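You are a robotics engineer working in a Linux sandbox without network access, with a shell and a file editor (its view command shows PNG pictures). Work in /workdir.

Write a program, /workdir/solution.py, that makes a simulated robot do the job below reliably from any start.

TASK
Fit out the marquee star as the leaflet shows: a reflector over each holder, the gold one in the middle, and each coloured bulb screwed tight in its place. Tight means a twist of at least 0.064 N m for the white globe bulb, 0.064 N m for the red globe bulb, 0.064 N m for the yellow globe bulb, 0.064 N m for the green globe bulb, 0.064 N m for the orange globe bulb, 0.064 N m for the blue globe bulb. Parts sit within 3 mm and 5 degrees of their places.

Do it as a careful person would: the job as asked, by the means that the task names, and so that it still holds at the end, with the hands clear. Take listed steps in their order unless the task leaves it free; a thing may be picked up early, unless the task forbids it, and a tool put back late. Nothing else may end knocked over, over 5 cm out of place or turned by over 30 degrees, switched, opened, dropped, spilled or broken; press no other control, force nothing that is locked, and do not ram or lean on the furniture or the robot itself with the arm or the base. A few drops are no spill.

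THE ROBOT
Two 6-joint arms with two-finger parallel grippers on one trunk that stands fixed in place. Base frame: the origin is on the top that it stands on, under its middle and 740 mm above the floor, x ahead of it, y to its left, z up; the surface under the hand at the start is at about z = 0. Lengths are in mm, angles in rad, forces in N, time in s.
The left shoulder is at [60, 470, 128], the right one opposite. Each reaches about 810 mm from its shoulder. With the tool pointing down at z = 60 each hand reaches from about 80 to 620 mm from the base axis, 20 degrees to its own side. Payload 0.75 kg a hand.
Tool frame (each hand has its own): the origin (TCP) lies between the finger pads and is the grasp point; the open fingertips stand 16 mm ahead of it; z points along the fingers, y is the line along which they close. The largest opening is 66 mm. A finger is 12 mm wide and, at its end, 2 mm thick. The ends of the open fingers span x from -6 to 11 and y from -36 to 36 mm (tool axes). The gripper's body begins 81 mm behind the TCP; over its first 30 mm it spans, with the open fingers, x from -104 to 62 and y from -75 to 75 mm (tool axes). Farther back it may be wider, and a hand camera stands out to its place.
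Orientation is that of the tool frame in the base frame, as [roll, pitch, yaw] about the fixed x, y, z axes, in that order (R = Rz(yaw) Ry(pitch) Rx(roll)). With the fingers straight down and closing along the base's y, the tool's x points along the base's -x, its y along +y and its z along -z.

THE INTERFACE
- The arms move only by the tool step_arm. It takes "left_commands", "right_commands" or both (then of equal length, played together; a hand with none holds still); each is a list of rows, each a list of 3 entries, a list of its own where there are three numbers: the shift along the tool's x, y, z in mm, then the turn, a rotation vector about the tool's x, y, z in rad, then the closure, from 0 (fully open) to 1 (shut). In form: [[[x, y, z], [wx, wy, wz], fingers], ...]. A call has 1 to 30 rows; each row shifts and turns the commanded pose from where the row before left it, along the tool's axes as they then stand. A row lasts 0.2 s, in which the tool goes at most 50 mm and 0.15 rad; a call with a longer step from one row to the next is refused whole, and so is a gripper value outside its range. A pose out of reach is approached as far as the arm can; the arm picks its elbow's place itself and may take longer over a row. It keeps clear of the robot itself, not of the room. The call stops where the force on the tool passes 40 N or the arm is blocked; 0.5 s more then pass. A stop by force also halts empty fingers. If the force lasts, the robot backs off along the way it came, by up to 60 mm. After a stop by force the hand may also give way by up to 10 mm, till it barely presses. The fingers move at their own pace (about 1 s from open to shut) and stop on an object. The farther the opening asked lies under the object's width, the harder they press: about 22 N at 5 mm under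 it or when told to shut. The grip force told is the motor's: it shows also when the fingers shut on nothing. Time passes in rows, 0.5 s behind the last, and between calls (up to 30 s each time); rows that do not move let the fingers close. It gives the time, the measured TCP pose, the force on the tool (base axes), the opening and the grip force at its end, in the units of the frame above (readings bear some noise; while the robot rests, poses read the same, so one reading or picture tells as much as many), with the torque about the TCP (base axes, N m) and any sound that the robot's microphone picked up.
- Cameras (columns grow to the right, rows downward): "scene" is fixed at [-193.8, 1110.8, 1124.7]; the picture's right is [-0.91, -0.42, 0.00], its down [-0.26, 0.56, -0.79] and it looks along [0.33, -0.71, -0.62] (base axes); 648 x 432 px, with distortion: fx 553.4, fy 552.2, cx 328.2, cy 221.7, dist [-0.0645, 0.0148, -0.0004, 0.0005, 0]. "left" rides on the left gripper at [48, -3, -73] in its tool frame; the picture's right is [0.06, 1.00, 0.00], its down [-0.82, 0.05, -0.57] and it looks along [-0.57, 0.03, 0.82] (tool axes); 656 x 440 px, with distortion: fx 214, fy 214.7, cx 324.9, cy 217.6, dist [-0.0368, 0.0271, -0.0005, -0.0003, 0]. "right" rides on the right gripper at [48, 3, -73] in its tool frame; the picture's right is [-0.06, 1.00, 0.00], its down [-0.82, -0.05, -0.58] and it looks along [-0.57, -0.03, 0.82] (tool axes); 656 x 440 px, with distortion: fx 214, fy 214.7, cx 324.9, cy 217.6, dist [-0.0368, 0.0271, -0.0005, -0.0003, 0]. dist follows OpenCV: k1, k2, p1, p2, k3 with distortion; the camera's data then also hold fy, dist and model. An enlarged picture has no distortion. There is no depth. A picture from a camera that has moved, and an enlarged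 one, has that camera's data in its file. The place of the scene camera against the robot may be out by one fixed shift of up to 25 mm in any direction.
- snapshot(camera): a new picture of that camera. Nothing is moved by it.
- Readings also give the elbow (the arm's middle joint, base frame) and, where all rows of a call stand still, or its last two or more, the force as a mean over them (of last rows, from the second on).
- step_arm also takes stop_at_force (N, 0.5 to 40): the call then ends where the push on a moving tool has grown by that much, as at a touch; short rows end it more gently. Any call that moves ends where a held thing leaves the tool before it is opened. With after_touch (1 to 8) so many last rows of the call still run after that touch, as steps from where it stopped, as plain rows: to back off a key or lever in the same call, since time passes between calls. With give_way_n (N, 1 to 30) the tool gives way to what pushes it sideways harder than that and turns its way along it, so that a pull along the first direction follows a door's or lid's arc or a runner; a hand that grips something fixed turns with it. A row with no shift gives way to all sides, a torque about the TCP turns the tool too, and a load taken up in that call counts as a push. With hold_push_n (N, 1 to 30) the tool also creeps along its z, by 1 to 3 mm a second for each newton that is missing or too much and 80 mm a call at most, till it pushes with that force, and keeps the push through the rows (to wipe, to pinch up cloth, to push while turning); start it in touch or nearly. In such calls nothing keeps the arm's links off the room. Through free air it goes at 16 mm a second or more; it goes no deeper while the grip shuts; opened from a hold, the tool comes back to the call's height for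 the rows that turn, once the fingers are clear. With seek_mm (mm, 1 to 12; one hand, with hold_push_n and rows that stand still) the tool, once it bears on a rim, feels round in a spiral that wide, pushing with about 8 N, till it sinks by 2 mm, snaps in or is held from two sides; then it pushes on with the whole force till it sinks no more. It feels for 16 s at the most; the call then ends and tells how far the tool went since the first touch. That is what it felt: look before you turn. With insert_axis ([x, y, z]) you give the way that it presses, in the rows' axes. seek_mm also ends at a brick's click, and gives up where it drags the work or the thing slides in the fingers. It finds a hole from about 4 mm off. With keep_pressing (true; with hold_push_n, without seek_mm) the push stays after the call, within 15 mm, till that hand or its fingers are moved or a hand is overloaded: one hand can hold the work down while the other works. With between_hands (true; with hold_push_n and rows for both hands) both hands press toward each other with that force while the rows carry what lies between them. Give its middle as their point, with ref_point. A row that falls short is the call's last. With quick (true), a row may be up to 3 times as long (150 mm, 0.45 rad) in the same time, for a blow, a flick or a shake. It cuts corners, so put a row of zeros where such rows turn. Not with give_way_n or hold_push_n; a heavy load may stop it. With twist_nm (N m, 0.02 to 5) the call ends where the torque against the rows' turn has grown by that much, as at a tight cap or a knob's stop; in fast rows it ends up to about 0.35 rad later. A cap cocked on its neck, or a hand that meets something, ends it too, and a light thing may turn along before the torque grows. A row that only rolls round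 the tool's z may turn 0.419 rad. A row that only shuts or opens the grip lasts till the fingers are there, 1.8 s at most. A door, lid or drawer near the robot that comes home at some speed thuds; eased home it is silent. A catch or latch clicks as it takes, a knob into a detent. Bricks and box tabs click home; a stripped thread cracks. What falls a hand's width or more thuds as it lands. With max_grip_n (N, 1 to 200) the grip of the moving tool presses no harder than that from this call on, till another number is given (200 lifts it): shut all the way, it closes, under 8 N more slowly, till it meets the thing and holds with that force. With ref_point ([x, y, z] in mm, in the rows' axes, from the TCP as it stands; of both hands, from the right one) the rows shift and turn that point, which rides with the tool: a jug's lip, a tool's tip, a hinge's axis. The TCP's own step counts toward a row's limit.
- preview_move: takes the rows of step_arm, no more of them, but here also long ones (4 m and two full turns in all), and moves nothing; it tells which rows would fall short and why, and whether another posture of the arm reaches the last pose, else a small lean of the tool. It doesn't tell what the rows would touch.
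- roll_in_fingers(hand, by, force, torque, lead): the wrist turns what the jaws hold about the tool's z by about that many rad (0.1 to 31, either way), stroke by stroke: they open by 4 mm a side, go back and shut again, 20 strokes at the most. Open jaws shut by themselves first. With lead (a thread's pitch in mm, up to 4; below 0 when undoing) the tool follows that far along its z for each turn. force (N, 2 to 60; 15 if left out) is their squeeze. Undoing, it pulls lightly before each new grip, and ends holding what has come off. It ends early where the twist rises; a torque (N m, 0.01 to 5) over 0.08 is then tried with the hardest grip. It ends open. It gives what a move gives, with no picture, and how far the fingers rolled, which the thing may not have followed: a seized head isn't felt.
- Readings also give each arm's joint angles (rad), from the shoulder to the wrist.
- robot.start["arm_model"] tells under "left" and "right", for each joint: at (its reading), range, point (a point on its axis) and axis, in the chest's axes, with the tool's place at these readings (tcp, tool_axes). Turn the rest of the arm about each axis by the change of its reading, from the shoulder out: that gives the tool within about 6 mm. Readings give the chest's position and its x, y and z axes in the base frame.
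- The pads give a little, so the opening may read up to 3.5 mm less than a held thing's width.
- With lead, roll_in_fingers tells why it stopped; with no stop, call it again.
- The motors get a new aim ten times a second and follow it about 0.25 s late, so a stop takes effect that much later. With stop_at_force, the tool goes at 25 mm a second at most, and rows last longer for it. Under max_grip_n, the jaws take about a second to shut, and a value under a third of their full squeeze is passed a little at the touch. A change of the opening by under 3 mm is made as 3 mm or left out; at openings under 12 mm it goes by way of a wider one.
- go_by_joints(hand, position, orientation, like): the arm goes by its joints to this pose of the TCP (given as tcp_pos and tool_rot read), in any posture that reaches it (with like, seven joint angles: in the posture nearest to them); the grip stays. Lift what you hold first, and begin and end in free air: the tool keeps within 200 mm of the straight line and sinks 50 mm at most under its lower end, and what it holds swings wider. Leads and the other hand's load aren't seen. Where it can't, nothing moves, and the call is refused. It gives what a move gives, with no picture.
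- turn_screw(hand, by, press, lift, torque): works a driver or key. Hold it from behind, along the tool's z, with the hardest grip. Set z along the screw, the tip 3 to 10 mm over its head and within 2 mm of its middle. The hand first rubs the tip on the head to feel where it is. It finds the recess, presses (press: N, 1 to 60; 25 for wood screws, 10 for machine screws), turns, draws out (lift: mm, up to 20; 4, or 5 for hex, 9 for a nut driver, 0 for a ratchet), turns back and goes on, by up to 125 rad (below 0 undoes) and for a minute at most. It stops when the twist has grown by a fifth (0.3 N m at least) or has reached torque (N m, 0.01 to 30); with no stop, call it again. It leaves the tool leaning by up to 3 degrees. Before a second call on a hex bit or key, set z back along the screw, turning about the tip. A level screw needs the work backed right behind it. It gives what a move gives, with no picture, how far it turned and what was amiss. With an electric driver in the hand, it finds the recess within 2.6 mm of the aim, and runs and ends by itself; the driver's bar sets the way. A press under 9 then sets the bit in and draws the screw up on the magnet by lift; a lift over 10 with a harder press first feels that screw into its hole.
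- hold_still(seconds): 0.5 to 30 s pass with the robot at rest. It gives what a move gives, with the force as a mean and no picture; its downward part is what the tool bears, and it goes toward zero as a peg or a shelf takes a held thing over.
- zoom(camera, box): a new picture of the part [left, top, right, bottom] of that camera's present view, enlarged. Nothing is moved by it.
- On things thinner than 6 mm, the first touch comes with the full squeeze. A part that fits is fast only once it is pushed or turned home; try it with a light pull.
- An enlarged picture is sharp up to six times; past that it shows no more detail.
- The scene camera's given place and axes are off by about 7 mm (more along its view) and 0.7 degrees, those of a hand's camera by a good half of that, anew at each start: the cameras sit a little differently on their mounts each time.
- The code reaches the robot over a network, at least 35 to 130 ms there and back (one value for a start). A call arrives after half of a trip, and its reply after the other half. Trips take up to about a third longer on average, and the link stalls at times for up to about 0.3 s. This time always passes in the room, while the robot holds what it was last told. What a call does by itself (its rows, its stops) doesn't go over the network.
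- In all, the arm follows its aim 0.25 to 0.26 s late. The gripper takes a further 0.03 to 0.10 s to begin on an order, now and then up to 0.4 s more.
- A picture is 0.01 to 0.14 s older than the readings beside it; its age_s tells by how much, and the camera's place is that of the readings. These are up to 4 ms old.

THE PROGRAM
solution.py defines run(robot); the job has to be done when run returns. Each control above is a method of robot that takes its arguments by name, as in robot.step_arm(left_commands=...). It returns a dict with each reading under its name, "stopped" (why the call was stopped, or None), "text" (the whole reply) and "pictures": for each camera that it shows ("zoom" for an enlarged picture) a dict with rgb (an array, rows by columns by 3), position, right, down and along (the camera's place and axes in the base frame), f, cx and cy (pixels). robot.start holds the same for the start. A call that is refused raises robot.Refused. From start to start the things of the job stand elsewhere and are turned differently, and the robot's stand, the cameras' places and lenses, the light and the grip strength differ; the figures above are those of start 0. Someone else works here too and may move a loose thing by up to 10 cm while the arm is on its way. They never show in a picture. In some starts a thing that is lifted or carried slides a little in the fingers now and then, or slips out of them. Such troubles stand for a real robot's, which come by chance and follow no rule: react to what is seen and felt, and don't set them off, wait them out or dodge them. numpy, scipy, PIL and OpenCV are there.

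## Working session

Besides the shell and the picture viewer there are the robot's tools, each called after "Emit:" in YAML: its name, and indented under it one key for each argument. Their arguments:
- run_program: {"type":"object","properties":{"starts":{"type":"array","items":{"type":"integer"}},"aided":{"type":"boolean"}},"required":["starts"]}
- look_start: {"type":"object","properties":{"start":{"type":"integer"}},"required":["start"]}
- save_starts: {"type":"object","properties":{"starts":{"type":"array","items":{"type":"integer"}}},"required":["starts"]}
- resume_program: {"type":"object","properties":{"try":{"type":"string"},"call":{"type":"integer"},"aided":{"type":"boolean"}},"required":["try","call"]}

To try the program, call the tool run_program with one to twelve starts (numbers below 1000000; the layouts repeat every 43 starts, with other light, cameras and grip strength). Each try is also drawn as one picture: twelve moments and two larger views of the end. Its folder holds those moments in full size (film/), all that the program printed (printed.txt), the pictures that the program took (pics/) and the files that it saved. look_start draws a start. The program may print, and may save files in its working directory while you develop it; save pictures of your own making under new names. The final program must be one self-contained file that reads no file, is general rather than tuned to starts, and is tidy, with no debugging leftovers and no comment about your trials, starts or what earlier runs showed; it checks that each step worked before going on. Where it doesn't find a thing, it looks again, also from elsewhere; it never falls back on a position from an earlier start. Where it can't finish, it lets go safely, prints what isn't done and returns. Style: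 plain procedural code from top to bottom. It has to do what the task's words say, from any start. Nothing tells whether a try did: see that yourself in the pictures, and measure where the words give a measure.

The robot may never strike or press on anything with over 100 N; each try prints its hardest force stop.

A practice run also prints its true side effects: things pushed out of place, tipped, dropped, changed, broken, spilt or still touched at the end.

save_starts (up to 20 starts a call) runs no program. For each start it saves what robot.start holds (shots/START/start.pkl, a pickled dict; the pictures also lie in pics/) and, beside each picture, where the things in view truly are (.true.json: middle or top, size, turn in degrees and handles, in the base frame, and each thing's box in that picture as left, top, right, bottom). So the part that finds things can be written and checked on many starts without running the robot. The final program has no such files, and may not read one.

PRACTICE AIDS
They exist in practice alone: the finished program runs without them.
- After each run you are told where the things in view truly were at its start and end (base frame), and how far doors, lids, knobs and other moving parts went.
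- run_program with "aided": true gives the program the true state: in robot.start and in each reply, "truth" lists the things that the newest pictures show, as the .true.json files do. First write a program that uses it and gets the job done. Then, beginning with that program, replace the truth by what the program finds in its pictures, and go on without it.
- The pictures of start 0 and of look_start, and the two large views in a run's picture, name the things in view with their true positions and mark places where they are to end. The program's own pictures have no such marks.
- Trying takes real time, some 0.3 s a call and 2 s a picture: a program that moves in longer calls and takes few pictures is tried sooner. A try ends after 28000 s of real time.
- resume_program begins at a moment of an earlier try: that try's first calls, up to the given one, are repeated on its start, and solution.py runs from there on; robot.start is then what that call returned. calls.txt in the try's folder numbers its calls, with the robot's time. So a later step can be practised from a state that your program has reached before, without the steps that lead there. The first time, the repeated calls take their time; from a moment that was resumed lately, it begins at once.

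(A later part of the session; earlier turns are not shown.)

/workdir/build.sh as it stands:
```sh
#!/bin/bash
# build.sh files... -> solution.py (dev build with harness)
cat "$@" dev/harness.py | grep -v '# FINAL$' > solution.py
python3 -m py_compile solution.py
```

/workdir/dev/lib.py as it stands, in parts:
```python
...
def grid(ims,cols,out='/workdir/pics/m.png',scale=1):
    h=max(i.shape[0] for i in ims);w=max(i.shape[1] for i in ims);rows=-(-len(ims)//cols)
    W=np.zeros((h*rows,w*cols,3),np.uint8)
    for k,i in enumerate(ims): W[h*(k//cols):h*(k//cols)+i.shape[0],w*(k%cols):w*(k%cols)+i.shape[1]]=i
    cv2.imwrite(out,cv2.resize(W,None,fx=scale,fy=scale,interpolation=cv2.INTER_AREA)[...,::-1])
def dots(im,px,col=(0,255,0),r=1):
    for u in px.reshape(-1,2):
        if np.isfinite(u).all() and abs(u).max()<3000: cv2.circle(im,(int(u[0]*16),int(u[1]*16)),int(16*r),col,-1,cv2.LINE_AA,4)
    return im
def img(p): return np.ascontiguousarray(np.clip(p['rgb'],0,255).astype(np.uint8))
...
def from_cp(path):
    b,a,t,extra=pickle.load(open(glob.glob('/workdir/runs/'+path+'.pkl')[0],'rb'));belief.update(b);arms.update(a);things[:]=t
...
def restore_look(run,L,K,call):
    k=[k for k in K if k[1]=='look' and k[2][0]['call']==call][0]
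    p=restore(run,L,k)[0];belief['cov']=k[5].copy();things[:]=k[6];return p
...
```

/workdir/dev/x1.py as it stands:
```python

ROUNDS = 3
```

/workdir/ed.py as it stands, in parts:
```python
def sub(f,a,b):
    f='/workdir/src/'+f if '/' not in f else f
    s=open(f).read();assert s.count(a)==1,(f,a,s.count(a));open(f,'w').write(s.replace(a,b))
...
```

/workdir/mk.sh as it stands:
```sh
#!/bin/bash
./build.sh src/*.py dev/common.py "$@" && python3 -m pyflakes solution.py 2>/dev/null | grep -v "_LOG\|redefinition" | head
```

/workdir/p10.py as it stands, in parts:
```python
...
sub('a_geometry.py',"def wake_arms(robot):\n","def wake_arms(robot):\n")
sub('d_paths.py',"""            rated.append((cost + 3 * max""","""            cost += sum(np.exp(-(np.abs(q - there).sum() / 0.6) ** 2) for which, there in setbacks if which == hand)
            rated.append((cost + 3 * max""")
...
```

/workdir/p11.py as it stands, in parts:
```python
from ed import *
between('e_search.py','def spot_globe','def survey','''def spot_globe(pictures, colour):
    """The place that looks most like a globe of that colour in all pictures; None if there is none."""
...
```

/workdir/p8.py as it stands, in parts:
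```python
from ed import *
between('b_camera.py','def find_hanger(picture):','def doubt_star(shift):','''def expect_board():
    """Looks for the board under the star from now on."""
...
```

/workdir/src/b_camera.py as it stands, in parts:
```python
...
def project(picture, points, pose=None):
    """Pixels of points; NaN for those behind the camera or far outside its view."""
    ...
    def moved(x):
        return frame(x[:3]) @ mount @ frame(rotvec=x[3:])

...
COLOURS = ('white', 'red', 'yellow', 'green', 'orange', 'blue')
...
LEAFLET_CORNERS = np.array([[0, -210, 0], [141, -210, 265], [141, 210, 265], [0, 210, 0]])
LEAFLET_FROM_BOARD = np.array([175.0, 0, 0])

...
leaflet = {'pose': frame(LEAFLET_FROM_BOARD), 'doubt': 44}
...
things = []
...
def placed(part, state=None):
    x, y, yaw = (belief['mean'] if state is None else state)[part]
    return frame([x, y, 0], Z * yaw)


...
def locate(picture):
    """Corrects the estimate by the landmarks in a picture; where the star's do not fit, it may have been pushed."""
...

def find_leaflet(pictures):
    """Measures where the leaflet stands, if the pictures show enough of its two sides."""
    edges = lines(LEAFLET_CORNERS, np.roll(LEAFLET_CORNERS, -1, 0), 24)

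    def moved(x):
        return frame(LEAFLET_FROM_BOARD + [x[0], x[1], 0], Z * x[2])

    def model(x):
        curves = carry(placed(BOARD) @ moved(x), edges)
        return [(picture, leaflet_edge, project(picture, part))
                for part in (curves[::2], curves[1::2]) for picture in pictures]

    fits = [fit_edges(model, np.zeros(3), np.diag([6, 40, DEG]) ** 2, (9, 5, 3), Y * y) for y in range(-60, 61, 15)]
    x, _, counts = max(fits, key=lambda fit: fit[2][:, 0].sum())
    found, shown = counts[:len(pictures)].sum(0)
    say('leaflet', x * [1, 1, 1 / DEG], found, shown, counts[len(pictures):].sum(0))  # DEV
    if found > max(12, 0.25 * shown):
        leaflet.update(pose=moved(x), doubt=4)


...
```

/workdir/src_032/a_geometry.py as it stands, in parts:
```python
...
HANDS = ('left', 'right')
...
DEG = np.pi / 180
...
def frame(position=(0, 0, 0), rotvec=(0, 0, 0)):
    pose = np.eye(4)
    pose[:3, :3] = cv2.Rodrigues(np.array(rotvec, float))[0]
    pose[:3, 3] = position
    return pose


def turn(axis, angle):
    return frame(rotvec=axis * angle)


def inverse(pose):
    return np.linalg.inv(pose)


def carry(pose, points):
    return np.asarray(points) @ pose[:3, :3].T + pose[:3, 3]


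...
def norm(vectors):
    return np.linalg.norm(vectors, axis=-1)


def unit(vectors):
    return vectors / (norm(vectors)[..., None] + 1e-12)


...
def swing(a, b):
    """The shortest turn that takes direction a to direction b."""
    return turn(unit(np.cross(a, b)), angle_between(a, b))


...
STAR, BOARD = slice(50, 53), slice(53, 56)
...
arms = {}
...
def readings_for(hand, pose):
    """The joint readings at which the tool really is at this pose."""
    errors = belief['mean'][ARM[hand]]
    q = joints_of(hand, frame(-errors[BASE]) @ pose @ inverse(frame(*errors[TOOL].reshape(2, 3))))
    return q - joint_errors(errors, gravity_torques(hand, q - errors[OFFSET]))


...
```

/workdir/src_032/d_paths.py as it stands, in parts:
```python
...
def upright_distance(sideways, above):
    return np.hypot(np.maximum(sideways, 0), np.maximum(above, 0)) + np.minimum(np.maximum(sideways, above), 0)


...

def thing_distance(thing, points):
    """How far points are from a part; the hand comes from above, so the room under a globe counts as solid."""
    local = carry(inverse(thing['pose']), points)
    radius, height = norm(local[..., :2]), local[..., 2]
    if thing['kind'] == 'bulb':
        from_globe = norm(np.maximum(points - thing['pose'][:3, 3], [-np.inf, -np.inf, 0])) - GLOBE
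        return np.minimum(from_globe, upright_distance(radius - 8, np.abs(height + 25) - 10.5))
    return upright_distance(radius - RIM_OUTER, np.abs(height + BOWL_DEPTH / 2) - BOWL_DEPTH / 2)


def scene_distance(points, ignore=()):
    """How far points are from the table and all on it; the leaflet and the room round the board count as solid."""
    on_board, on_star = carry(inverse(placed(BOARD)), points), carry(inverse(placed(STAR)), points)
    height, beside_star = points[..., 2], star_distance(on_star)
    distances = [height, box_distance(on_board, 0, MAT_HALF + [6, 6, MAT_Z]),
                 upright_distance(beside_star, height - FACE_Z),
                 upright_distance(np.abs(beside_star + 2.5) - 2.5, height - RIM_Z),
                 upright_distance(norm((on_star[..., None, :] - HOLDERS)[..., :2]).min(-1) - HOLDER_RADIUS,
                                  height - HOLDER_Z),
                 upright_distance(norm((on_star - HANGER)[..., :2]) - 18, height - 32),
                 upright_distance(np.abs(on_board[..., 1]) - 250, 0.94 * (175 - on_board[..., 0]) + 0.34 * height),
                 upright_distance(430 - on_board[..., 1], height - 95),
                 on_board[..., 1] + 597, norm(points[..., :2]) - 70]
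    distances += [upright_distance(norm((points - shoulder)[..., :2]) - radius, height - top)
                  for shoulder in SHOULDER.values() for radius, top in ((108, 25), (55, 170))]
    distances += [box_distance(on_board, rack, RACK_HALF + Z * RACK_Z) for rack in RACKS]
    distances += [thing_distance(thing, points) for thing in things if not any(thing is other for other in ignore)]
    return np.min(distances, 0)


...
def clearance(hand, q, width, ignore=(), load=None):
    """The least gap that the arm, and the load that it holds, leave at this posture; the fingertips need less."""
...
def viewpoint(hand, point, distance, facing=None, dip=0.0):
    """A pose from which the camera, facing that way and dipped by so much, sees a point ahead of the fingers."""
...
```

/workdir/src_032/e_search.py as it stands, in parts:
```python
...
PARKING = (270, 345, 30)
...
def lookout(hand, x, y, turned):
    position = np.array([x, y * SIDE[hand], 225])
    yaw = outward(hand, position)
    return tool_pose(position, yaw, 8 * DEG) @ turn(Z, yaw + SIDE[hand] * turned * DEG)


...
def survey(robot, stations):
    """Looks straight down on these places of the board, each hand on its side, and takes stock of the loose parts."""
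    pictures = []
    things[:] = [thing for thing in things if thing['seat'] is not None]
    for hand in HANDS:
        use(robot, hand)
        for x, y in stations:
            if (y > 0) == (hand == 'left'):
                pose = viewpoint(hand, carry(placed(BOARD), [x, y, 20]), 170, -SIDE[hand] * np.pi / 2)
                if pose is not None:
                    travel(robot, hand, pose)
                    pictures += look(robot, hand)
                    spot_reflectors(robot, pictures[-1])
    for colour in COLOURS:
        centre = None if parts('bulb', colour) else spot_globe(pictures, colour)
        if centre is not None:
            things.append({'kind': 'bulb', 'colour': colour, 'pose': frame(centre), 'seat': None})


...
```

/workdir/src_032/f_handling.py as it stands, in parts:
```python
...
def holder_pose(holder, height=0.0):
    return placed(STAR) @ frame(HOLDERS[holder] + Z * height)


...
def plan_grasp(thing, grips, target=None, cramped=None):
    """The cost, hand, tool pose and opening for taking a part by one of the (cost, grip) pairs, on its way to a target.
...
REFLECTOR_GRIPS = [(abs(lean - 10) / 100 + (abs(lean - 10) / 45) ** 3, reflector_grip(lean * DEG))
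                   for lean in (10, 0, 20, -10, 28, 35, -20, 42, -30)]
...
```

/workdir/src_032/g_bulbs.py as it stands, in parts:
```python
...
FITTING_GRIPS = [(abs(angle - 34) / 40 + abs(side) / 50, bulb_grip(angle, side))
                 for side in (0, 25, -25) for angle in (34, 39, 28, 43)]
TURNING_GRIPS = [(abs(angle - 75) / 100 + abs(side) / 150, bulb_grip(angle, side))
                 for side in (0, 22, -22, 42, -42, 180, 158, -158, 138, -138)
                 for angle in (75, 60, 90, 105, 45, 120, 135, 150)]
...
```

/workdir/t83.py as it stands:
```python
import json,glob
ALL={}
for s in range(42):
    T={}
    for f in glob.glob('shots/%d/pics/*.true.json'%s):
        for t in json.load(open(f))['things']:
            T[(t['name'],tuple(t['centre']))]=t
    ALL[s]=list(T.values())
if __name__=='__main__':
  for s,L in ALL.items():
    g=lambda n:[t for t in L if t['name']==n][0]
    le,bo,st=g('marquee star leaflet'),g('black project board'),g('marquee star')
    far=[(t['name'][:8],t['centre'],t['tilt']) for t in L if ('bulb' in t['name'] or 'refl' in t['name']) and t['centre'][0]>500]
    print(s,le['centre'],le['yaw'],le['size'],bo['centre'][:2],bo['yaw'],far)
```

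```bash
cd /workdir; python3 - <<'E'
from ed import *
sub('b_camera.py',"leaflet.update(pose=moved(x), doubt=4)","leaflet.update(pose=moved(x), doubt=5)")
sub('b_camera.py',"LEAFLET_FROM_BOARD = np.array([175.0, 0, 0])","LEAFLET_FROM_BOARD = np.array([174.0, 0, 0])")
sub('d_paths.py',"""                 upright_distance(np.abs(on_board[..., 1]) - 250, 0.94 * (175 - on_board[..., 0]) + 0.34 * height),
                 upright_distance(430 - on_board[..., 1], height - 95),
                 on_board[..., 1] + 597, norm(points[..., :2]) - 70]""","""                 leaflet_distance(on_board), upright_distance(430 - on_board[..., 1], height - 95),
                 on_board[..., 1] + 597, 377 - on_board[..., 0], norm(points[..., :2]) - 70]""")
sub('d_paths.py',"""def thing_distance(thing, points):""","""def leaflet_distance(points):
    \"\"\"How far points in the board's frame are from the leaflet and the room behind it.\"\"\"
    local = carry(inverse(leaflet['pose']), points)
    front = unit(np.cross(LEAFLET_CORNERS[1] - LEAFLET_CORNERS[0], Y))
    return upright_distance(np.abs(local[..., 1]) - LEAFLET_CORNERS[2, 1] - leaflet['doubt'], local @ front - 5)


def thing_distance(thing, points):""")
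sub('d_paths.py',"""How far points are from the table and all on it; the leaflet and the room round the board count as solid.""","""How far points are from the table, all on it and the walls; the room left of the board counts as solid.""")
sub('e_search.py',"""    for colour in COLOURS:
        centre = None if""","""    find_leaflet(pictures)
    for colour in COLOURS:
        centre = None if""")
E
cat > t88.py <<'E'
exec(open('dev/lib.py').read())
def load(run):
    run='/workdir/runs/'+run
    st,L,K=pickle.load(open(run+'/log.pkl','rb'));return run,st,L,K
ims=[]
print(leaflet_distance(np.array([[100,0,0],[174,0,100],[200,300,10],[200,0,0.]])))
for r in sys.argv[1:]:
    run,st,L,K=load(r);P=[]
    for k in [k for k in K if k[1]=='look'][:9]:
        p=restore_look(run,L,K,k[2][0]['call']);locate(p);P.append(p)
    for p in (P[2],P[5],P[6]):
        im=img(p)
        dots(im,project(p,carry(placed(BOARD),np.linspace([377,-600,0],[377,600,0],100))))
        dots(im,project(p,carry(placed(BOARD),np.linspace([-300,-597,0],[377,-597,0],60))))
        ims.append(im)
grid(ims,3,scale=.8)
E
python3 t88.py 027_start6 031_start25
```

```text
[ 60.33  41.97  46.   -27.95]
```

View /workdir/pics/m.png

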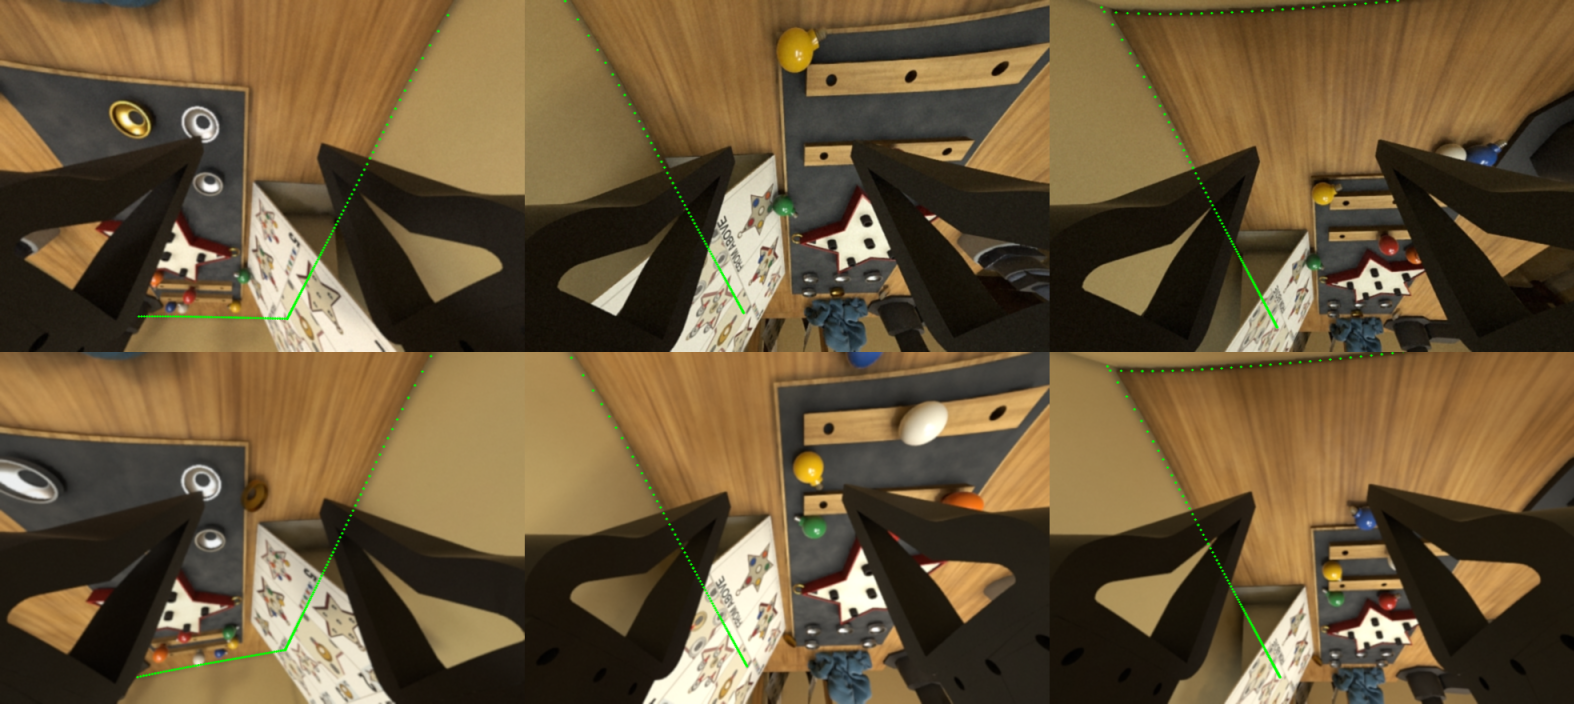

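```bash
cd /workdir; cat > t89.py <<'E'
exec(open('dev/lib.py').read())
from t83 import ALL
from_cp('031_start26/cp_868')
things[:]=[]
for h in HANDS: arms[h]['q']=readings_for(h,lookout(h,*PARKING));arms[h]['held']=None
for s,L in ALL.items():
    le=[t for t in L if t['name']=='marquee star leaflet'][0];bo=[t for t in L if t['name']=='black project board'][0]
    leaflet.update(pose=frame(np.r_[np.array(le['centre'][:2])-bo['centre'][:2]-[96.5,0],0]),doubt=5)
    for t in L:
        c=carry(placed(BOARD),np.array(t['centre'])-[*bo['centre'][:2],0])
        if 'refl' in t['name'] and c[0]>530 and c[1]<262:
            ax=np.array([np.sin(t['tilt']*DEG),0,np.cos(t['tilt']*DEG)]);b={'kind':'reflector','colour':'silver','seat':None,'pose':frame(c+8.5*ax)@swing(Z,ax)}
            things[:]=[b];G=REFLECTOR_GRIPS
            for i,w in enumerate(((G,holder_pose(3,1.5)),(G,None),(G,None,6),(G,None,3))):
                co,h,tool,wd=plan_grasp(b,*w)
                if h: break
            print(s,t['name'],c.round(),t['tilt'],i,h,'%.1f'%co,'' if h is None else 'gap %.0f'%clearance(h,readings_for(h,tool),wd,[b]),flush=True)
        if 'bulb' in t['name'] and c[0]>530:
            row=[]
            for way in range(0,360,45):
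                ax=(turn(Z,way*DEG)@turn(Y,t['tilt']*DEG))[:3,2];b={'kind':'bulb','colour':'blue','seat':None,'pose':frame(c+8*ax)@swing(Z,ax)}
                if s==33: b['pose'][:3,3]=carry(placed(BOARD),[578-374,-285+47,19.8])
                things[:]=[b];G=TURNING_GRIPS
                for i,w in enumerate(((FITTING_GRIPS,holder_pose(2,33)),(G,None),(G,None,6),(G,None,3))):
                    co,h,tool,wd=plan_grasp(b,*w)
                    if h: break
                row.append('!' if h is None else '%d/%.0f'%(i,clearance(h,readings_for(h,tool),wd,[b])))
            print(s,t['name'],c.round(),t['tilt'],row,viewpoint('right',c,70) is not None,flush=True)
E
time python3 t89.py
```

```text
0 gold reflector [544. 238.  16.] 34 0 left 1.2 gap 14
0 orange globe bulb [ 534. -342.   31.] 90 ['1/13', '1/16', '1/13', '1/12', '1/15', '1/15', '0/10', '1/12'] True
6 green globe bulb [ 536. -152.   31.] 101 ['1/9', '1/8', '2/8', '1/11', '1/12', '1/11', '2/7', '1/8'] True
9 silver reflector [547. 236.  15.] 27 0 left 1.0 gap 16
11 yellow globe bulb [ 596. -363.   24.] 129 ['1/11', '1/10', '1/11', '1/11', '1/13', '1/11', '1/11', '1/12'] True
14 silver reflector [544. 257.  16.] 34 0 left 1.1 gap 14
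14 yellow globe bulb [ 532. -399.   31.] 90 ['1/18', '1/15', '1/13', '1/14', '1/15', '0/11', '0/10', '0/11'] True
14 green globe bulb [ 538. -209.   31.] 103 ['1/11', '1/9', '2/6', '1/11', '1/12', '1/10', '2/9', '1/9'] True
15 gold reflector [547. 249.  15.] 27 0 left 0.9 gap 16
20 yellow globe bulb [ 532. -387.   30.] 90 ['1/12', '1/14', '1/18', '1/13', '1/12', '0/8', '0/9', '1/14'] True
23 yellow globe bulb [ 580. -345.   16.] 64 ['1/11', '1/10', '0/11', '0/9', '0/13', '0/10', '0/11', '0/9'] True
25 gold reflector [544. 251.  16.] 35 0 left 1.2 gap 14
29 gold reflector [535. 230.  20.] 0 0 left 0.6 gap 13
29 orange globe bulb [ 566. -415.   17.] 64 ['1/14', '0/10', '0/10', '0/13', '0/14', '0/10', '0/10', '0/13'] True
30 silver reflector [547. 218.  15.] 27 0 left 1.4 gap 13
31 yellow globe bulb [ 623. -322.   17.] 64 ['1/11', '1/11', '1/12', '1/10', '0/6', '0/13', '0/12', '1/6'] True
32 yellow globe bulb [ 532. -371.   30.] 90 ['1/12', '1/15', '1/11', '1/11', '1/12', '1/9', '0/9', '0/7'] True
33 silver reflector [547. 253.  15.] 27 0 left 0.9 gap 16
33 yellow globe bulb [ 583. -276.   24.] 129 ['1/6', '1/7', '1/9', '1/6', '1/7', '1/10', '1/11', '1/11'] True
34 silver reflector [547. 227.  15.] 27 0 left 1.2 gap 13
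36 gold reflector [545. 260.  15.] 32 0 left 1.1 gap 14
37 silver reflector [545. 251.  15.] 32 0 left 1.2 gap 14
40 yellow globe bulb [ 680. -373.   20.] 90 ['1/11', '1/10', '1/11', '1/11', '1/13', '1/12', '1/14', '1/8'] True
real	0m46.131s
user	0m46.283s
sys	0m0.040s
```

```bash
cd /workdir; ./mk.sh dev/x1.py; python3 -c "import ast;ast.parse(open('solution.py').read())"; cat sm.py
```

```text
import sys,glob,re
for f in sorted(glob.glob('/workdir/runs/%s*/out.txt'%sys.argv[1])):
    L=open(f).read().splitlines();print('---',f.split('/')[-2],L[-1][:12], 'twists',' '.join(re.search(r'twist (\S+)',l)[1] for l in L if '] twist' in l))
    last=''
    for l in L:
        if '===' in l: last=l.split('=== ')[1]
        if 'TROUBLE' in l or 'Error' in l or ('STOPPED' in l and 'torque grew' not in l): print('  ',last,'|',l[:190])
    p=open(f.replace('out.txt','printed.txt')).read()
    if 'Not done' in p: print('   ',' '.join(l for l in p.splitlines() if 'Not done' in l))
```

Emit:
run_program:
  starts: [30,33,39,6,14,40]

```text
start 30: the program ran to its end; ended at 1099 s after 946 calls; force stops 0; side effects: none; picture: runs/034_start30/film.png
truly, at the start (base frame, mm): gold reflector middle [374.0, 273.0, 20.0], turned -90.0 degrees; silver reflector middle [545.0, 215.0, 15.0], turned 140.0 degrees; silver reflector middle [274.0, 144.0, 20.0], turned -159.0 degrees; silver reflector middle [374.0, 168.0, 20.0], turned -90.0 degrees; silver reflector middle [469.0, 168.0, 20.0], turned -90.0 degrees; silver reflector middle [279.0, 273.0, 20.0], turned -90.0 degrees; white globe bulb middle [334.0, -464.0, 24.0], turned 104.0 degrees; red globe bulb middle [374.0, -262.0, 42.0], turned -90.0 degrees; yellow globe bulb middle [506.0,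 -309.0, 31.0], turned 109.0 degrees; green globe bulb middle [469.0, -262.0, 42.0], turned -90.0 degrees; orange globe bulb middle [279.0, -262.0, 42.0], turned -90.0 degrees; blue globe bulb middle [220.0, -436.0, 20.0], turned 77.0 degrees; marquee star middle [376.0, -47.0, 32.0], turned -90.0 degrees; black project board middle [374.0, -47.0, 13.0], turned -90.0 degrees; marquee star leaflet middle [644.0, -47.0, 133.0], turned -90.0 degrees
truly, at the end (base frame, mm): gold reflector middle [352.0, -48.0, 45.0], turned -44.0 degrees; silver reflector middle [378.0, -125.0, 45.0], turned 86.0 degrees; silver reflector middle [286.0, 0.0, 45.0], turned -159.0 degrees; silver reflector middle [287.0, -96.0, 45.0], turned -66.0 degrees; silver reflector middle [377.0, 30.0, 45.0], turned 103.0 degrees; silver reflector middle [434.0, -47.0, 45.0], turned -5.0 degrees; white globe bulb middle [352.0, -48.0, 68.0], turned -167.0 degrees; red globe bulb middle [434.0, -47.0, 68.0], turned -42.0 degrees; yellow globe bulb middle [377.0, 30.0, 68.0], turned -62.0 degrees; green globe bulb middle [286.0, 0.0, 68.0], turned -67.0 degrees; orange globe bulb middle [286.0, -96.0, 68.0], turned -66.0 degrees; blue globe bulb middle [378.0, -126.0, 68.0], turned -108.0 degrees; blue t-shirt middle [353.0, 484.0, 46.0], its own corners (two of the hem, then the upper outer ends) [[311.0, 386.0, 2.0], [329.0, 418.0, 1.0], [392.0, 387.0, 30.0], [379.0, 388.0, 4.0]], the middle of its top edge [374.0, 543.0, 79.0], 12% lying open; black project board middle [374.0, -47.0, 13.0], turned -90.0 degrees; marquee star middle [377.0, -48.0, 32.0], turned -90.0 degrees
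The white bulb is screwed home with 0.19 N m.
The red bulb is screwed home with 0.23 N m.
The yellow bulb is screwed home with 0.32 N m.
The green bulb is screwed home with 0.18 N m.
The orange bulb is screwed home with 0.22 N m.
The blue bulb is screwed home with 0.18 N m.

start 33: the program ran to its end; ended at 1098 s after 1004 calls; force stops 0; side effects: none; picture: runs/034_start33/film.png
truly, at the start (base frame, mm): gold reflector middle [374.0, 273.0, 20.0], turned -90.0 degrees; silver reflector middle [545.0, 250.0, 15.0], turned -92.0 degrees; silver reflector middle [279.0, 168.0, 20.0], turned -90.0 degrees; silver reflector middle [374.0, 168.0, 20.0], turned -90.0 degrees; silver reflector middle [481.0, 142.0, 20.0], turned 93.0 degrees; silver reflector middle [206.0, 284.0, 16.0], turned -12.0 degrees; white globe bulb middle [374.0, -367.0, 42.0], turned -90.0 degrees; red globe bulb middle [365.0, -214.0, 31.0], turned 130.0 degrees; yellow globe bulb middle [578.0, -279.0, 24.0], turned 35.0 degrees; green globe bulb middle [469.0, -262.0, 42.0], turned -90.0 degrees; orange globe bulb middle [279.0, -262.0, 42.0], turned -90.0 degrees; blue globe bulb middle [204.0, -427.0, 20.0], turned 7.0 degrees; marquee star middle [376.0, -47.0, 32.0], turned -90.0 degrees; black project board middle [374.0, -47.0, 13.0], turned -90.0 degrees; marquee star leaflet middle [644.0, -47.0, 133.0], turned -90.0 degrees
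truly, at the end (base frame, mm): gold reflector middle [353.0, -46.0, 45.0], turned -43.0 degrees; silver reflector middle [378.0, -124.0, 45.0], turned -163.0 degrees; silver reflector middle [287.0, -94.0, 45.0], turned -6.0 degrees; silver reflector middle [378.0, 32.0, 45.0], turned 135.0 degrees; silver reflector middle [286.0, 2.0, 45.0], turned 141.0 degrees; silver reflector middle [434.0, -46.0, 45.0], turned 96.0 degrees; white globe bulb middle [353.0, -46.0, 68.0], turned -31.0 degrees; red globe bulb middle [435.0, -46.0, 68.0], turned 117.0 degrees; yellow globe bulb middle [378.0, 32.0, 68.0], turned 51.0 degrees; green globe bulb middle [286.0, 2.0, 68.0], turned -29.0 degrees; orange globe bulb middle [286.0, -94.0, 68.0], turned -93.0 degrees; blue globe bulb middle [378.0, -124.0, 68.0], turned -26.0 degrees; blue t-shirt middle [353.0, 484.0, 46.0], its own corners (two of the hem, then the upper outer ends) [[311.0, 386.0, 2.0], [329.0, 418.0, 1.0], [392.0, 387.0, 30.0], [379.0, 388.0, 4.0]], the middle of its top edge [374.0, 543.0, 79.0], 12% lying open; black project board middle [374.0, -47.0, 13.0], turned -90.0 degrees; marquee star middle [377.0, -46.0, 32.0], turned -90.0 degrees
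The white bulb is screwed home with 0.32 N m.
The red bulb is screwed home with 0.18 N m.
The yellow bulb is screwed home with 0.23 N m.
The green bulb is screwed home with 0.28 N m.
The orange bulb is screwed home with 0.19 N m.
The blue bulb is screwed home with 0.28 N m.

start 39: the program ran to its end; ended at 1094 s after 989 calls; force stops 1, the hardest at 44 N; side effects: none; picture: runs/034_start39/film.png
truly, at the start (base frame, mm): gold reflector middle [374.0, 273.0, 20.0], turned -90.0 degrees; silver reflector middle [545.0, 294.0, 15.0], turned 170.0 degrees; silver reflector middle [279.0, 168.0, 20.0], turned -90.0 degrees; silver reflector middle [374.0, 168.0, 20.0], turned -90.0 degrees; silver reflector middle [469.0, 168.0, 20.0], turned -90.0 degrees; silver reflector middle [279.0, 273.0, 20.0], turned -90.0 degrees; white globe bulb middle [412.0, -448.0, 20.0], turned 82.0 degrees; red globe bulb middle [360.0, -223.0, 30.0], turned 79.0 degrees; yellow globe bulb middle [469.0, -367.0, 42.0], turned -90.0 degrees; green globe bulb middle [469.0, -262.0, 42.0], turned -90.0 degrees; orange globe bulb middle [279.0, -262.0, 42.0], turned -90.0 degrees; blue globe bulb middle [250.0, -447.0, 20.0], turned 71.0 degrees; marquee star middle [376.0, -47.0, 32.0], turned -90.0 degrees; black project board middle [374.0, -47.0, 13.0], turned -90.0 degrees; marquee star leaflet middle [644.0, -47.0, 133.0], turned -90.0 degrees; blue t-shirt middle [353.0, 484.0, 46.0], its own corners (two of the hem, then the upper outer ends) [[311.0, 386.0, 2.0], [329.0, 418.0, 1.0], [392.0, 387.0, 30.0], [379.0, 388.0, 4.0]], the middle of its top edge [374.0, 543.0, 79.0], 12% lying open
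truly, at the end (base frame, mm): gold reflector middle [352.0, -47.0, 45.0], turned -43.0 degrees; silver reflector middle [378.0, -125.0, 45.0], turned 97.0 degrees; silver reflector middle [433.0, -47.0, 45.0], turned -28.0 degrees; silver reflector middle [377.0, 31.0, 45.0], turned -53.0 degrees; silver reflector middle [285.0, 1.0, 45.0], turned -136.0 degrees; silver reflector middle [286.0, -95.0, 45.0], turned -68.0 degrees; white globe bulb middle [352.0, -47.0, 68.0], turned -139.0 degrees; red globe bulb middle [434.0, -47.0, 68.0], turned 151.0 degrees; yellow globe bulb middle [377.0, 31.0, 68.0], turned -90.0 degrees; green globe bulb middle [285.0, 1.0, 68.0], turned -68.0 degrees; orange globe bulb middle [286.0, -95.0, 68.0], turned -66.0 degrees; blue globe bulb middle [377.0, -125.0, 68.0], turned -83.0 degrees; blue t-shirt middle [353.0, 484.0, 46.0], its own corners (two of the hem, then the upper outer ends) [[311.0, 386.0, 2.0], [329.0, 418.0, 1.0], [392.0, 387.0, 30.0], [379.0, 388.0, 4.0]], the middle of its top edge [374.0, 543.0, 79.0], 12% lying open; black project board middle [374.0, -47.0, 13.0], turned -90.0 degrees; marquee star middle [376.0, -47.0, 32.0], turned -90.0 degrees
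The white bulb is screwed home with 0.25 N m.
The red bulb is screwed home with 0.19 N m.
The yellow bulb is screwed home with 0.27 N m.
The green bulb is screwed home with 0.18 N m.
The orange bulb is screwed home with 0.24 N m.
The blue bulb is screwed home with 0.26 N m.

start 6: the program ran to its end; ended at 1247 s after 1069 calls; force stops 0; side effects: none; picture: runs/034_start6/film.png
truly, at the start (base frame, mm): gold reflector middle [324.0, 273.0, 20.0], turned -90.0 degrees; silver reflector middle [419.0, 273.0, 20.0], turned -90.0 degrees; silver reflector middle [229.0, 168.0, 20.0], turned -90.0 degrees; silver reflector middle [324.0, 168.0, 20.0], turned -90.0 degrees; silver reflector middle [419.0, 168.0, 20.0], turned -90.0 degrees; silver reflector middle [155.0, 303.0, 15.0], turned 40.0 degrees; white globe bulb middle [255.0, -451.0, 19.0], turned 20.0 degrees; red globe bulb middle [324.0, -262.0, 42.0], turned -90.0 degrees; yellow globe bulb middle [456.0, -401.0, 30.0], turned 116.0 degrees; green globe bulb middle [482.0, -155.0, 31.0], turned -132.0 degrees; orange globe bulb middle [235.0, -190.0, 35.0], turned -8.0 degrees; blue globe bulb middle [207.0, -461.0, 20.0], turned 140.0 degrees; marquee star middle [326.0, -47.0, 32.0], turned -90.0 degrees; black project board middle [324.0, -47.0, 13.0], turned -90.0 degrees; marquee star leaflet middle [594.0, -47.0, 133.0], turned -90.0 degrees; blue t-shirt middle [302.0, 485.0, 46.0], its own corners (two of the hem, then the upper outer ends) [[260.0, 386.0, 2.0], [278.0, 418.0, 2.0], [342.0, 388.0, 30.0], [328.0, 389.0, 4.0]], the middle of its top edge [324.0, 543.0, 79.0], 12% lying open
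truly, at the end (base frame, mm): gold reflector middle [302.0, -46.0, 45.0], turned -54.0 degrees; silver reflector middle [384.0, -47.0, 45.0], turned -103.0 degrees; silver reflector middle [237.0, -94.0, 45.0], turned 29.0 degrees; silver reflector middle [328.0, 31.0, 45.0], turned -68.0 degrees; silver reflector middle [236.0, 1.0, 45.0], turned 164.0 degrees; silver reflector middle [327.0, -125.0, 45.0], turned 154.0 degrees; white globe bulb middle [302.0, -47.0, 68.0], turned 153.0 degrees; red globe bulb middle [384.0, -47.0, 68.0], turned -55.0 degrees; yellow globe bulb middle [328.0, 31.0, 68.0], turned -117.0 degrees; green globe bulb middle [236.0, 2.0, 68.0], turned -35.0 degrees; orange globe bulb middle [236.0, -95.0, 68.0], turned -53.0 degrees; blue globe bulb middle [327.0, -125.0, 68.0], turned 141.0 degrees; blue t-shirt middle [302.0, 485.0, 46.0], its own corners (two of the hem, then the upper outer ends) [[260.0, 386.0, 2.0], [278.0, 418.0, 2.0], [342.0, 388.0, 30.0], [328.0, 389.0, 4.0]], the middle of its top edge [324.0, 543.0, 79.0], 12% lying open; black project board middle [324.0, -47.0, 13.0], turned -90.0 degrees; marquee star middle [326.0, -47.0, 32.0], turned -90.0 degrees; marquee star leaflet middle [594.0, -47.0, 133.0], turned -90.0 degrees
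The white bulb is screwed home with 0.29 N m.
The red bulb is screwed home with 0.28 N m.
The yellow bulb is screwed home with 0.20 N m.
The green bulb is screwed home with 0.25 N m.
The orange bulb is screwed home with 0.23 N m.
The blue bulb is screwed home with 0.28 N m.

start 14: the program ran to its end; ended at 1105 s after 976 calls; force stops 0; side effects: none; picture: runs/034_start14/film.png
truly, at the start (base frame, mm): gold reflector middle [203.0, 304.0, 15.0], turned -46.0 degrees; silver reflector middle [542.0, 254.0, 16.0], turned -104.0 degrees; silver reflector middle [290.0, 147.0, 20.0], turned -80.0 degrees; silver reflector middle [379.0, 155.0, 20.0], turned -6.0 degrees; silver reflector middle [469.0, 168.0, 20.0], turned -90.0 degrees; silver reflector middle [279.0, 273.0, 20.0], turned -90.0 degrees; white globe bulb middle [374.0, -367.0, 42.0], turned -90.0 degrees; red globe bulb middle [374.0, -262.0, 42.0], turned -90.0 degrees; yellow globe bulb middle [527.0, -402.0, 31.0], turned -113.0 degrees; green globe bulb middle [534.0, -212.0, 31.0], turned 57.0 degrees; orange globe bulb middle [279.0, -262.0, 42.0], turned -90.0 degrees; blue globe bulb middle [365.0, -462.0, 20.0], turned -28.0 degrees; marquee star middle [376.0, -47.0, 32.0], turned -90.0 degrees; black project board middle [374.0, -47.0, 13.0], turned -90.0 degrees; marquee star leaflet middle [648.0, -65.0, 133.0], turned -90.0 degrees; blue t-shirt middle [353.0, 485.0, 46.0], its own corners (two of the hem, then the upper outer ends) [[310.0, 386.0, 2.0], [328.0, 418.0, 1.0], [392.0, 388.0, 30.0], [378.0, 389.0, 4.0]], the middle of its top edge [374.0, 543.0, 79.0], 12% lying open
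truly, at the end (base frame, mm): gold reflector middle [352.0, -45.0, 45.0], turned 79.0 degrees; silver reflector middle [378.0, -123.0, 45.0], turned -153.0 degrees; silver reflector middle [434.0, -45.0, 45.0], turned 135.0 degrees; silver reflector middle [377.0, 33.0, 45.0], turned -162.0 degrees; silver reflector middle [286.0, 3.0, 45.0], turned -42.0 degrees; silver reflector middle [286.0, -94.0, 45.0], turned -5.0 degrees; white globe bulb middle [352.0, -45.0, 68.0], turned -30.0 degrees; red globe bulb middle [434.0, -45.0, 68.0], turned -54.0 degrees; yellow globe bulb middle [377.0, 33.0, 68.0], turned -104.0 degrees; green globe bulb middle [286.0, 2.0, 68.0], turned 81.0 degrees; orange globe bulb middle [286.0, -94.0, 68.0], turned -66.0 degrees; blue globe bulb middle [378.0, -123.0, 68.0], turned -143.0 degrees; blue t-shirt middle [353.0, 485.0, 46.0], its own corners (two of the hem, then the upper outer ends) [[310.0, 386.0, 2.0], [328.0, 418.0, 1.0], [392.0, 388.0, 30.0], [378.0, 389.0, 4.0]], the middle of its top edge [374.0, 543.0, 79.0], 12% lying open; black project board middle [374.0, -46.0, 13.0], turned -90.0 degrees; marquee star middle [376.0, -45.0, 32.0], turned -90.0 degrees
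The white bulb is screwed home with 0.18 N m.
The red bulb is screwed home with 0.19 N m.
The yellow bulb is screwed home with 0.30 N m.
The green bulb is screwed home with 0.31 N m.
The orange bulb is screwed home with 0.21 N m.
The blue bulb is screwed home with 0.25 N m.

start 40: the program ran to its end; ended at 1057 s after 942 calls; force stops 0; side effects: none; picture: runs/034_start40/film.png
truly, at the start (base frame, mm): gold reflector middle [374.0, 273.0, 20.0], turned -90.0 degrees; silver reflector middle [469.0, 273.0, 20.0], turned -90.0 degrees; silver reflector middle [279.0, 168.0, 20.0], turned -90.0 degrees; silver reflector middle [374.0, 168.0, 20.0], turned -90.0 degrees; silver reflector middle [476.0, 144.0, 20.0], turned -67.0 degrees; silver reflector middle [279.0, 273.0, 20.0], turned -90.0 degrees; white globe bulb middle [374.0, -367.0, 42.0], turned -90.0 degrees; red globe bulb middle [354.0, -220.0, 31.0], turned 62.0 degrees; yellow globe bulb middle [675.0, -377.0, 20.0], turned -1.0 degrees; green globe bulb middle [505.0, -233.0, 31.0], turned -91.0 degrees; orange globe bulb middle [279.0, -262.0, 42.0], turned -90.0 degrees; blue globe bulb middle [393.0, -463.0, 20.0], turned -77.0 degrees; marquee star middle [376.0, -47.0, 32.0], turned -90.0 degrees; black project board middle [374.0, -47.0, 13.0], turned -90.0 degrees; marquee star leaflet middle [644.0, -47.0, 133.0], turned -90.0 degrees; blue t-shirt middle [353.0, 484.0, 46.0], its own corners (two of the hem, then the upper outer ends) [[311.0, 386.0, 2.0], [329.0, 418.0, 1.0], [392.0, 387.0, 30.0], [379.0, 388.0, 4.0]], the middle of its top edge [374.0, 543.0, 79.0], 12% lying open
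truly, at the end (base frame, mm): gold reflector middle [353.0, -47.0, 45.0], turned -30.0 degrees; silver reflector middle [435.0, -46.0, 45.0], turned -102.0 degrees; silver reflector middle [379.0, -125.0, 45.0], turned 4.0 degrees; silver reflector middle [378.0, 32.0, 45.0], turned 127.0 degrees; silver reflector middle [287.0, 1.0, 45.0], turned -41.0 degrees; silver reflector middle [286.0, -95.0, 45.0], turned 5.0 degrees; white globe bulb middle [353.0, -47.0, 68.0], turned -29.0 degrees; red globe bulb middle [435.0, -47.0, 68.0], turned -121.0 degrees; yellow globe bulb middle [378.0, 31.0, 68.0], turned 60.0 degrees; green globe bulb middle [286.0, 1.0, 68.0], turned 157.0 degrees; orange globe bulb middle [286.0, -95.0, 68.0], turned -66.0 degrees; blue globe bulb middle [378.0, -125.0, 68.0], turned -100.0 degrees; blue t-shirt middle [353.0, 484.0, 46.0], its own corners (two of the hem, then the upper outer ends) [[311.0, 386.0, 2.0], [329.0, 418.0, 1.0], [392.0, 387.0, 30.0], [379.0, 388.0, 4.0]], the middle of its top edge [374.0, 543.0, 79.0], 12% lying open; black project board middle [375.0, -47.0, 13.0], turned -90.0 degrees; marquee star middle [377.0, -47.0, 32.0], turned -90.0 degrees
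The white bulb is screwed home with 0.23 N m.
The red bulb is screwed home with 0.22 N m.
The yellow bulb is screwed home with 0.28 N m.
The green bulb is screwed home with 0.18 N m.
The orange bulb is screwed home with 0.23 N m.
The blue bulb is screwed home with 0.18 N m.
```

```bash
cd /workdir; python3 sm.py 034; grep -h "leaflet" runs/034_*/out.txt; n=$(grep -n "TROUBLE" runs/034_start39/out.txt | head -1 | cut -d: -f1); sed -n "$((n-16)),$((n+26))p" runs/034_start39/out.txt | cut -c1-230; ls runs/034_start39/*.pkl | tr '\n' ' '
```

```text
--- 034_start14 [975 1102] = twists 0.18 0.19 0.21 0.30 0.31 0.25
--- 034_start30 [945 1096] = twists 0.19 0.18 0.22 0.23 0.32 0.18
   fit_reflector 4 | [166 169] STOPPED step_arm stopped in row 4 (left hand): the held thing left the tool; the commanded pose is now the measured one
   fit_reflector 4 | [166 172] TROUBLE fit_reflector stopped in row 4 (left hand): the held thing left the tool; the commanded pose is now the measured one
--- 034_start33 [1003 1096]  twists 0.32 0.28 0.19 0.18 0.23 0.28
   fit_reflector 3 | [200 193] TROUBLE fit_reflector the part is no longer where it was
--- 034_start39 [988 1092] = twists 0.25 0.27 0.18 0.24 0.19 0.26
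   fit_bulb 1 | [698 763] STOPPED step_arm stopped in row 1 (right hand): the force on the tool passed its limit at 44 N (the readings are from after the stop); the commanded pose is now the measured one
   fit_bulb 1 | [698 764] TROUBLE fit_bulb stopped in row 1 (right hand): the force on the tool passed its limit at 44 N (the readings are from after the stop); the commanded pose is now the measured one
--- 034_start40 [941 1054] = twists 0.23 0.23 0.22 0.28 0.18 0.18
--- 034_start6 [1068 1245]  twists 0.29 0.28 0.20 0.25 0.23 0.28
[56 53] leaflet [  4.93 -15.01  -0.  ] 87 149 [ 72 133]
[61 62] leaflet [0.82 2.03 0.15] 82 153 [ 76 142]
[245 253] leaflet [-0.4   0.68  0.04] 85 149 [ 73 139]
[49 49] leaflet [-0.47  0.54  0.1 ] 73 146 [ 76 138]
[230 221] leaflet [-0.34  1.29  0.07] 81 147 [ 74 138]
[49 51] leaflet [-0.11  1.23  0.14] 79 150 [ 80 145]
[48 51] leaflet [0.62 1.71 0.24] 95 161 [ 79 150]
[48 53] leaflet [-0.28  1.72  0.09] 86 147 [ 57 139]
[666 729] look right 665 [ 37  52   0  14 103 132  54  59   0   0   0   0]
[667 729] globe on [-0.36 -0.15 24.98]
[668 731] CHECKPOINT 668 after call 668
[668 731] === fit_bulb 1
[670 733] look right 669 [ 35  41  12  13  99 118  26  35   0   0   0   0]
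[671 733] refit 670 [119 136] 2
[671 733] seated 1 [-0.41 -0.08  0.93] 0.2
[673 735] look right 672 [22 40  2  3 35 57 21 26 28 33 31 34]
[674 735] globe on [ -67.35 -177.26  -19.95]
[676 739] look right 675 [ 19  42   0  22  71 119  40  54  26  34  33  46]
[677 739] lies [ 369.92 -229.09   30.75] tilt 89 way -13 score 73
[677 739] planned right [-36.87  33.2  -28.65] lean 34 58.0
[680 748] look right 679 [ 9 26  1  9 31 35 16 16 39 44 57 59]
[681 748] refit 680 score 31 turned 1.3
[681 748] hover shift [-0.39  0.19  0.28] turn 1.3
[698 763] STOPPED step_arm stopped in row 1 (right hand): the force on the tool passed its limit at 44 N (the readings are from after the stop); the commanded pose is now the measured one
[698 764] TROUBLE fit_bulb stopped in row 1 (right hand): the force on the tool passed its limit at 44 N (the readings are from after the stop); the commanded pose is now the measured one
[699 766] CHECKPOINT 699 after call 699
[699 766] === fit_bulb 1
[702 771] look right 701 [ 34  42  12  13 106 120  35  36   0   0   0   0]
[703 771] refit 702 [118 136] 2
[703 771] seated 1 [-0.79 -0.4   0.96] 0.2
[705 773] look right 704 [34 40  3  7 38 66 25 29 27 33 31 34]
[706 773] globe on [ -67.35 -177.1   -19.86]
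[708 776] look right 707 [ 19  42   0  26  70 134  43  57  25  32  31  42]
[709 776] lies [ 369.94 -228.77   30.62] tilt 89 way -13 score 69
[709 776] planned right [-36.87  33.2  -28.65] lean 34 58.0
[711 784] look right 710 [12 29  0 13 39 40 17 17 42 45 53 59]
[712 784] refit 711 score 30 turned 1.3
[712 784] hover shift [-0.4   0.4   0.63] turn 1.3
[714 787] at part tcp [ 370.28 -228.38   33.64] miss [-0.74  0.01 -2.39] F [ 0.7 -0.7  9.8] T [-0.2   0.36  0.15] w 58.4 0.5 
[717 791] look right 716 [11 23  0  0 24 24 11 11 22 26 28 32]
[718 791] refit 717 score 35 turned 1.2
[718 791] grip [ 2.77 -0.37  2.85] [-36.42  33.33 -29.08] tilt 88.9
[718 791] turning cost 0.94 0
[720 795] look right 719 [ 9  9  0  0  0  0  8 29 17 26 26 31]
[722 797] put down tcp [ 313.64 -211.13   31.04] miss [ 2.12  0.6  -0.04] F [0.8 0.5 7.5] T [-0.03  0.07  0.06] w 37.2 8.8 
[726 806] look right 725 [ 48  55  18  26  60 136  11  41  21  22  29  34]
[727 806] globe on [-117.   -153.34  -19.43]
[729 809] look right 728 [ 20  48   2  26  68 116  18  33  10  15  15  20]
[730 809] lies [ 320.77 -204.84   31.85] tilt 64 way -46 score 49
[730 809] planned right [-32.04  -0.   -47.5 ] lean 30 58.0
[733 817] look right 732 [ 0 17  3 13 39 47 12 13 23 27 34 36]
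runs/034_start39/cp_108.pkl runs/034_start39/cp_143.pkl runs/034_start39/cp_165.pkl runs/034_start39/cp_192.pkl runs/034_start39/cp_220.pkl runs/034_start39/cp_353.pkl runs/034_start39/cp_453.pkl runs/034_start39/cp_553.pkl runs/034_start39/cp_668.pkl runs/034_start39/cp_699.pkl runs/034_start39/cp_75.pkl runs/034_start39/cp_833.pkl runs/034_start39/cp_987.pkl runs/034_start39/log.pkl 
```

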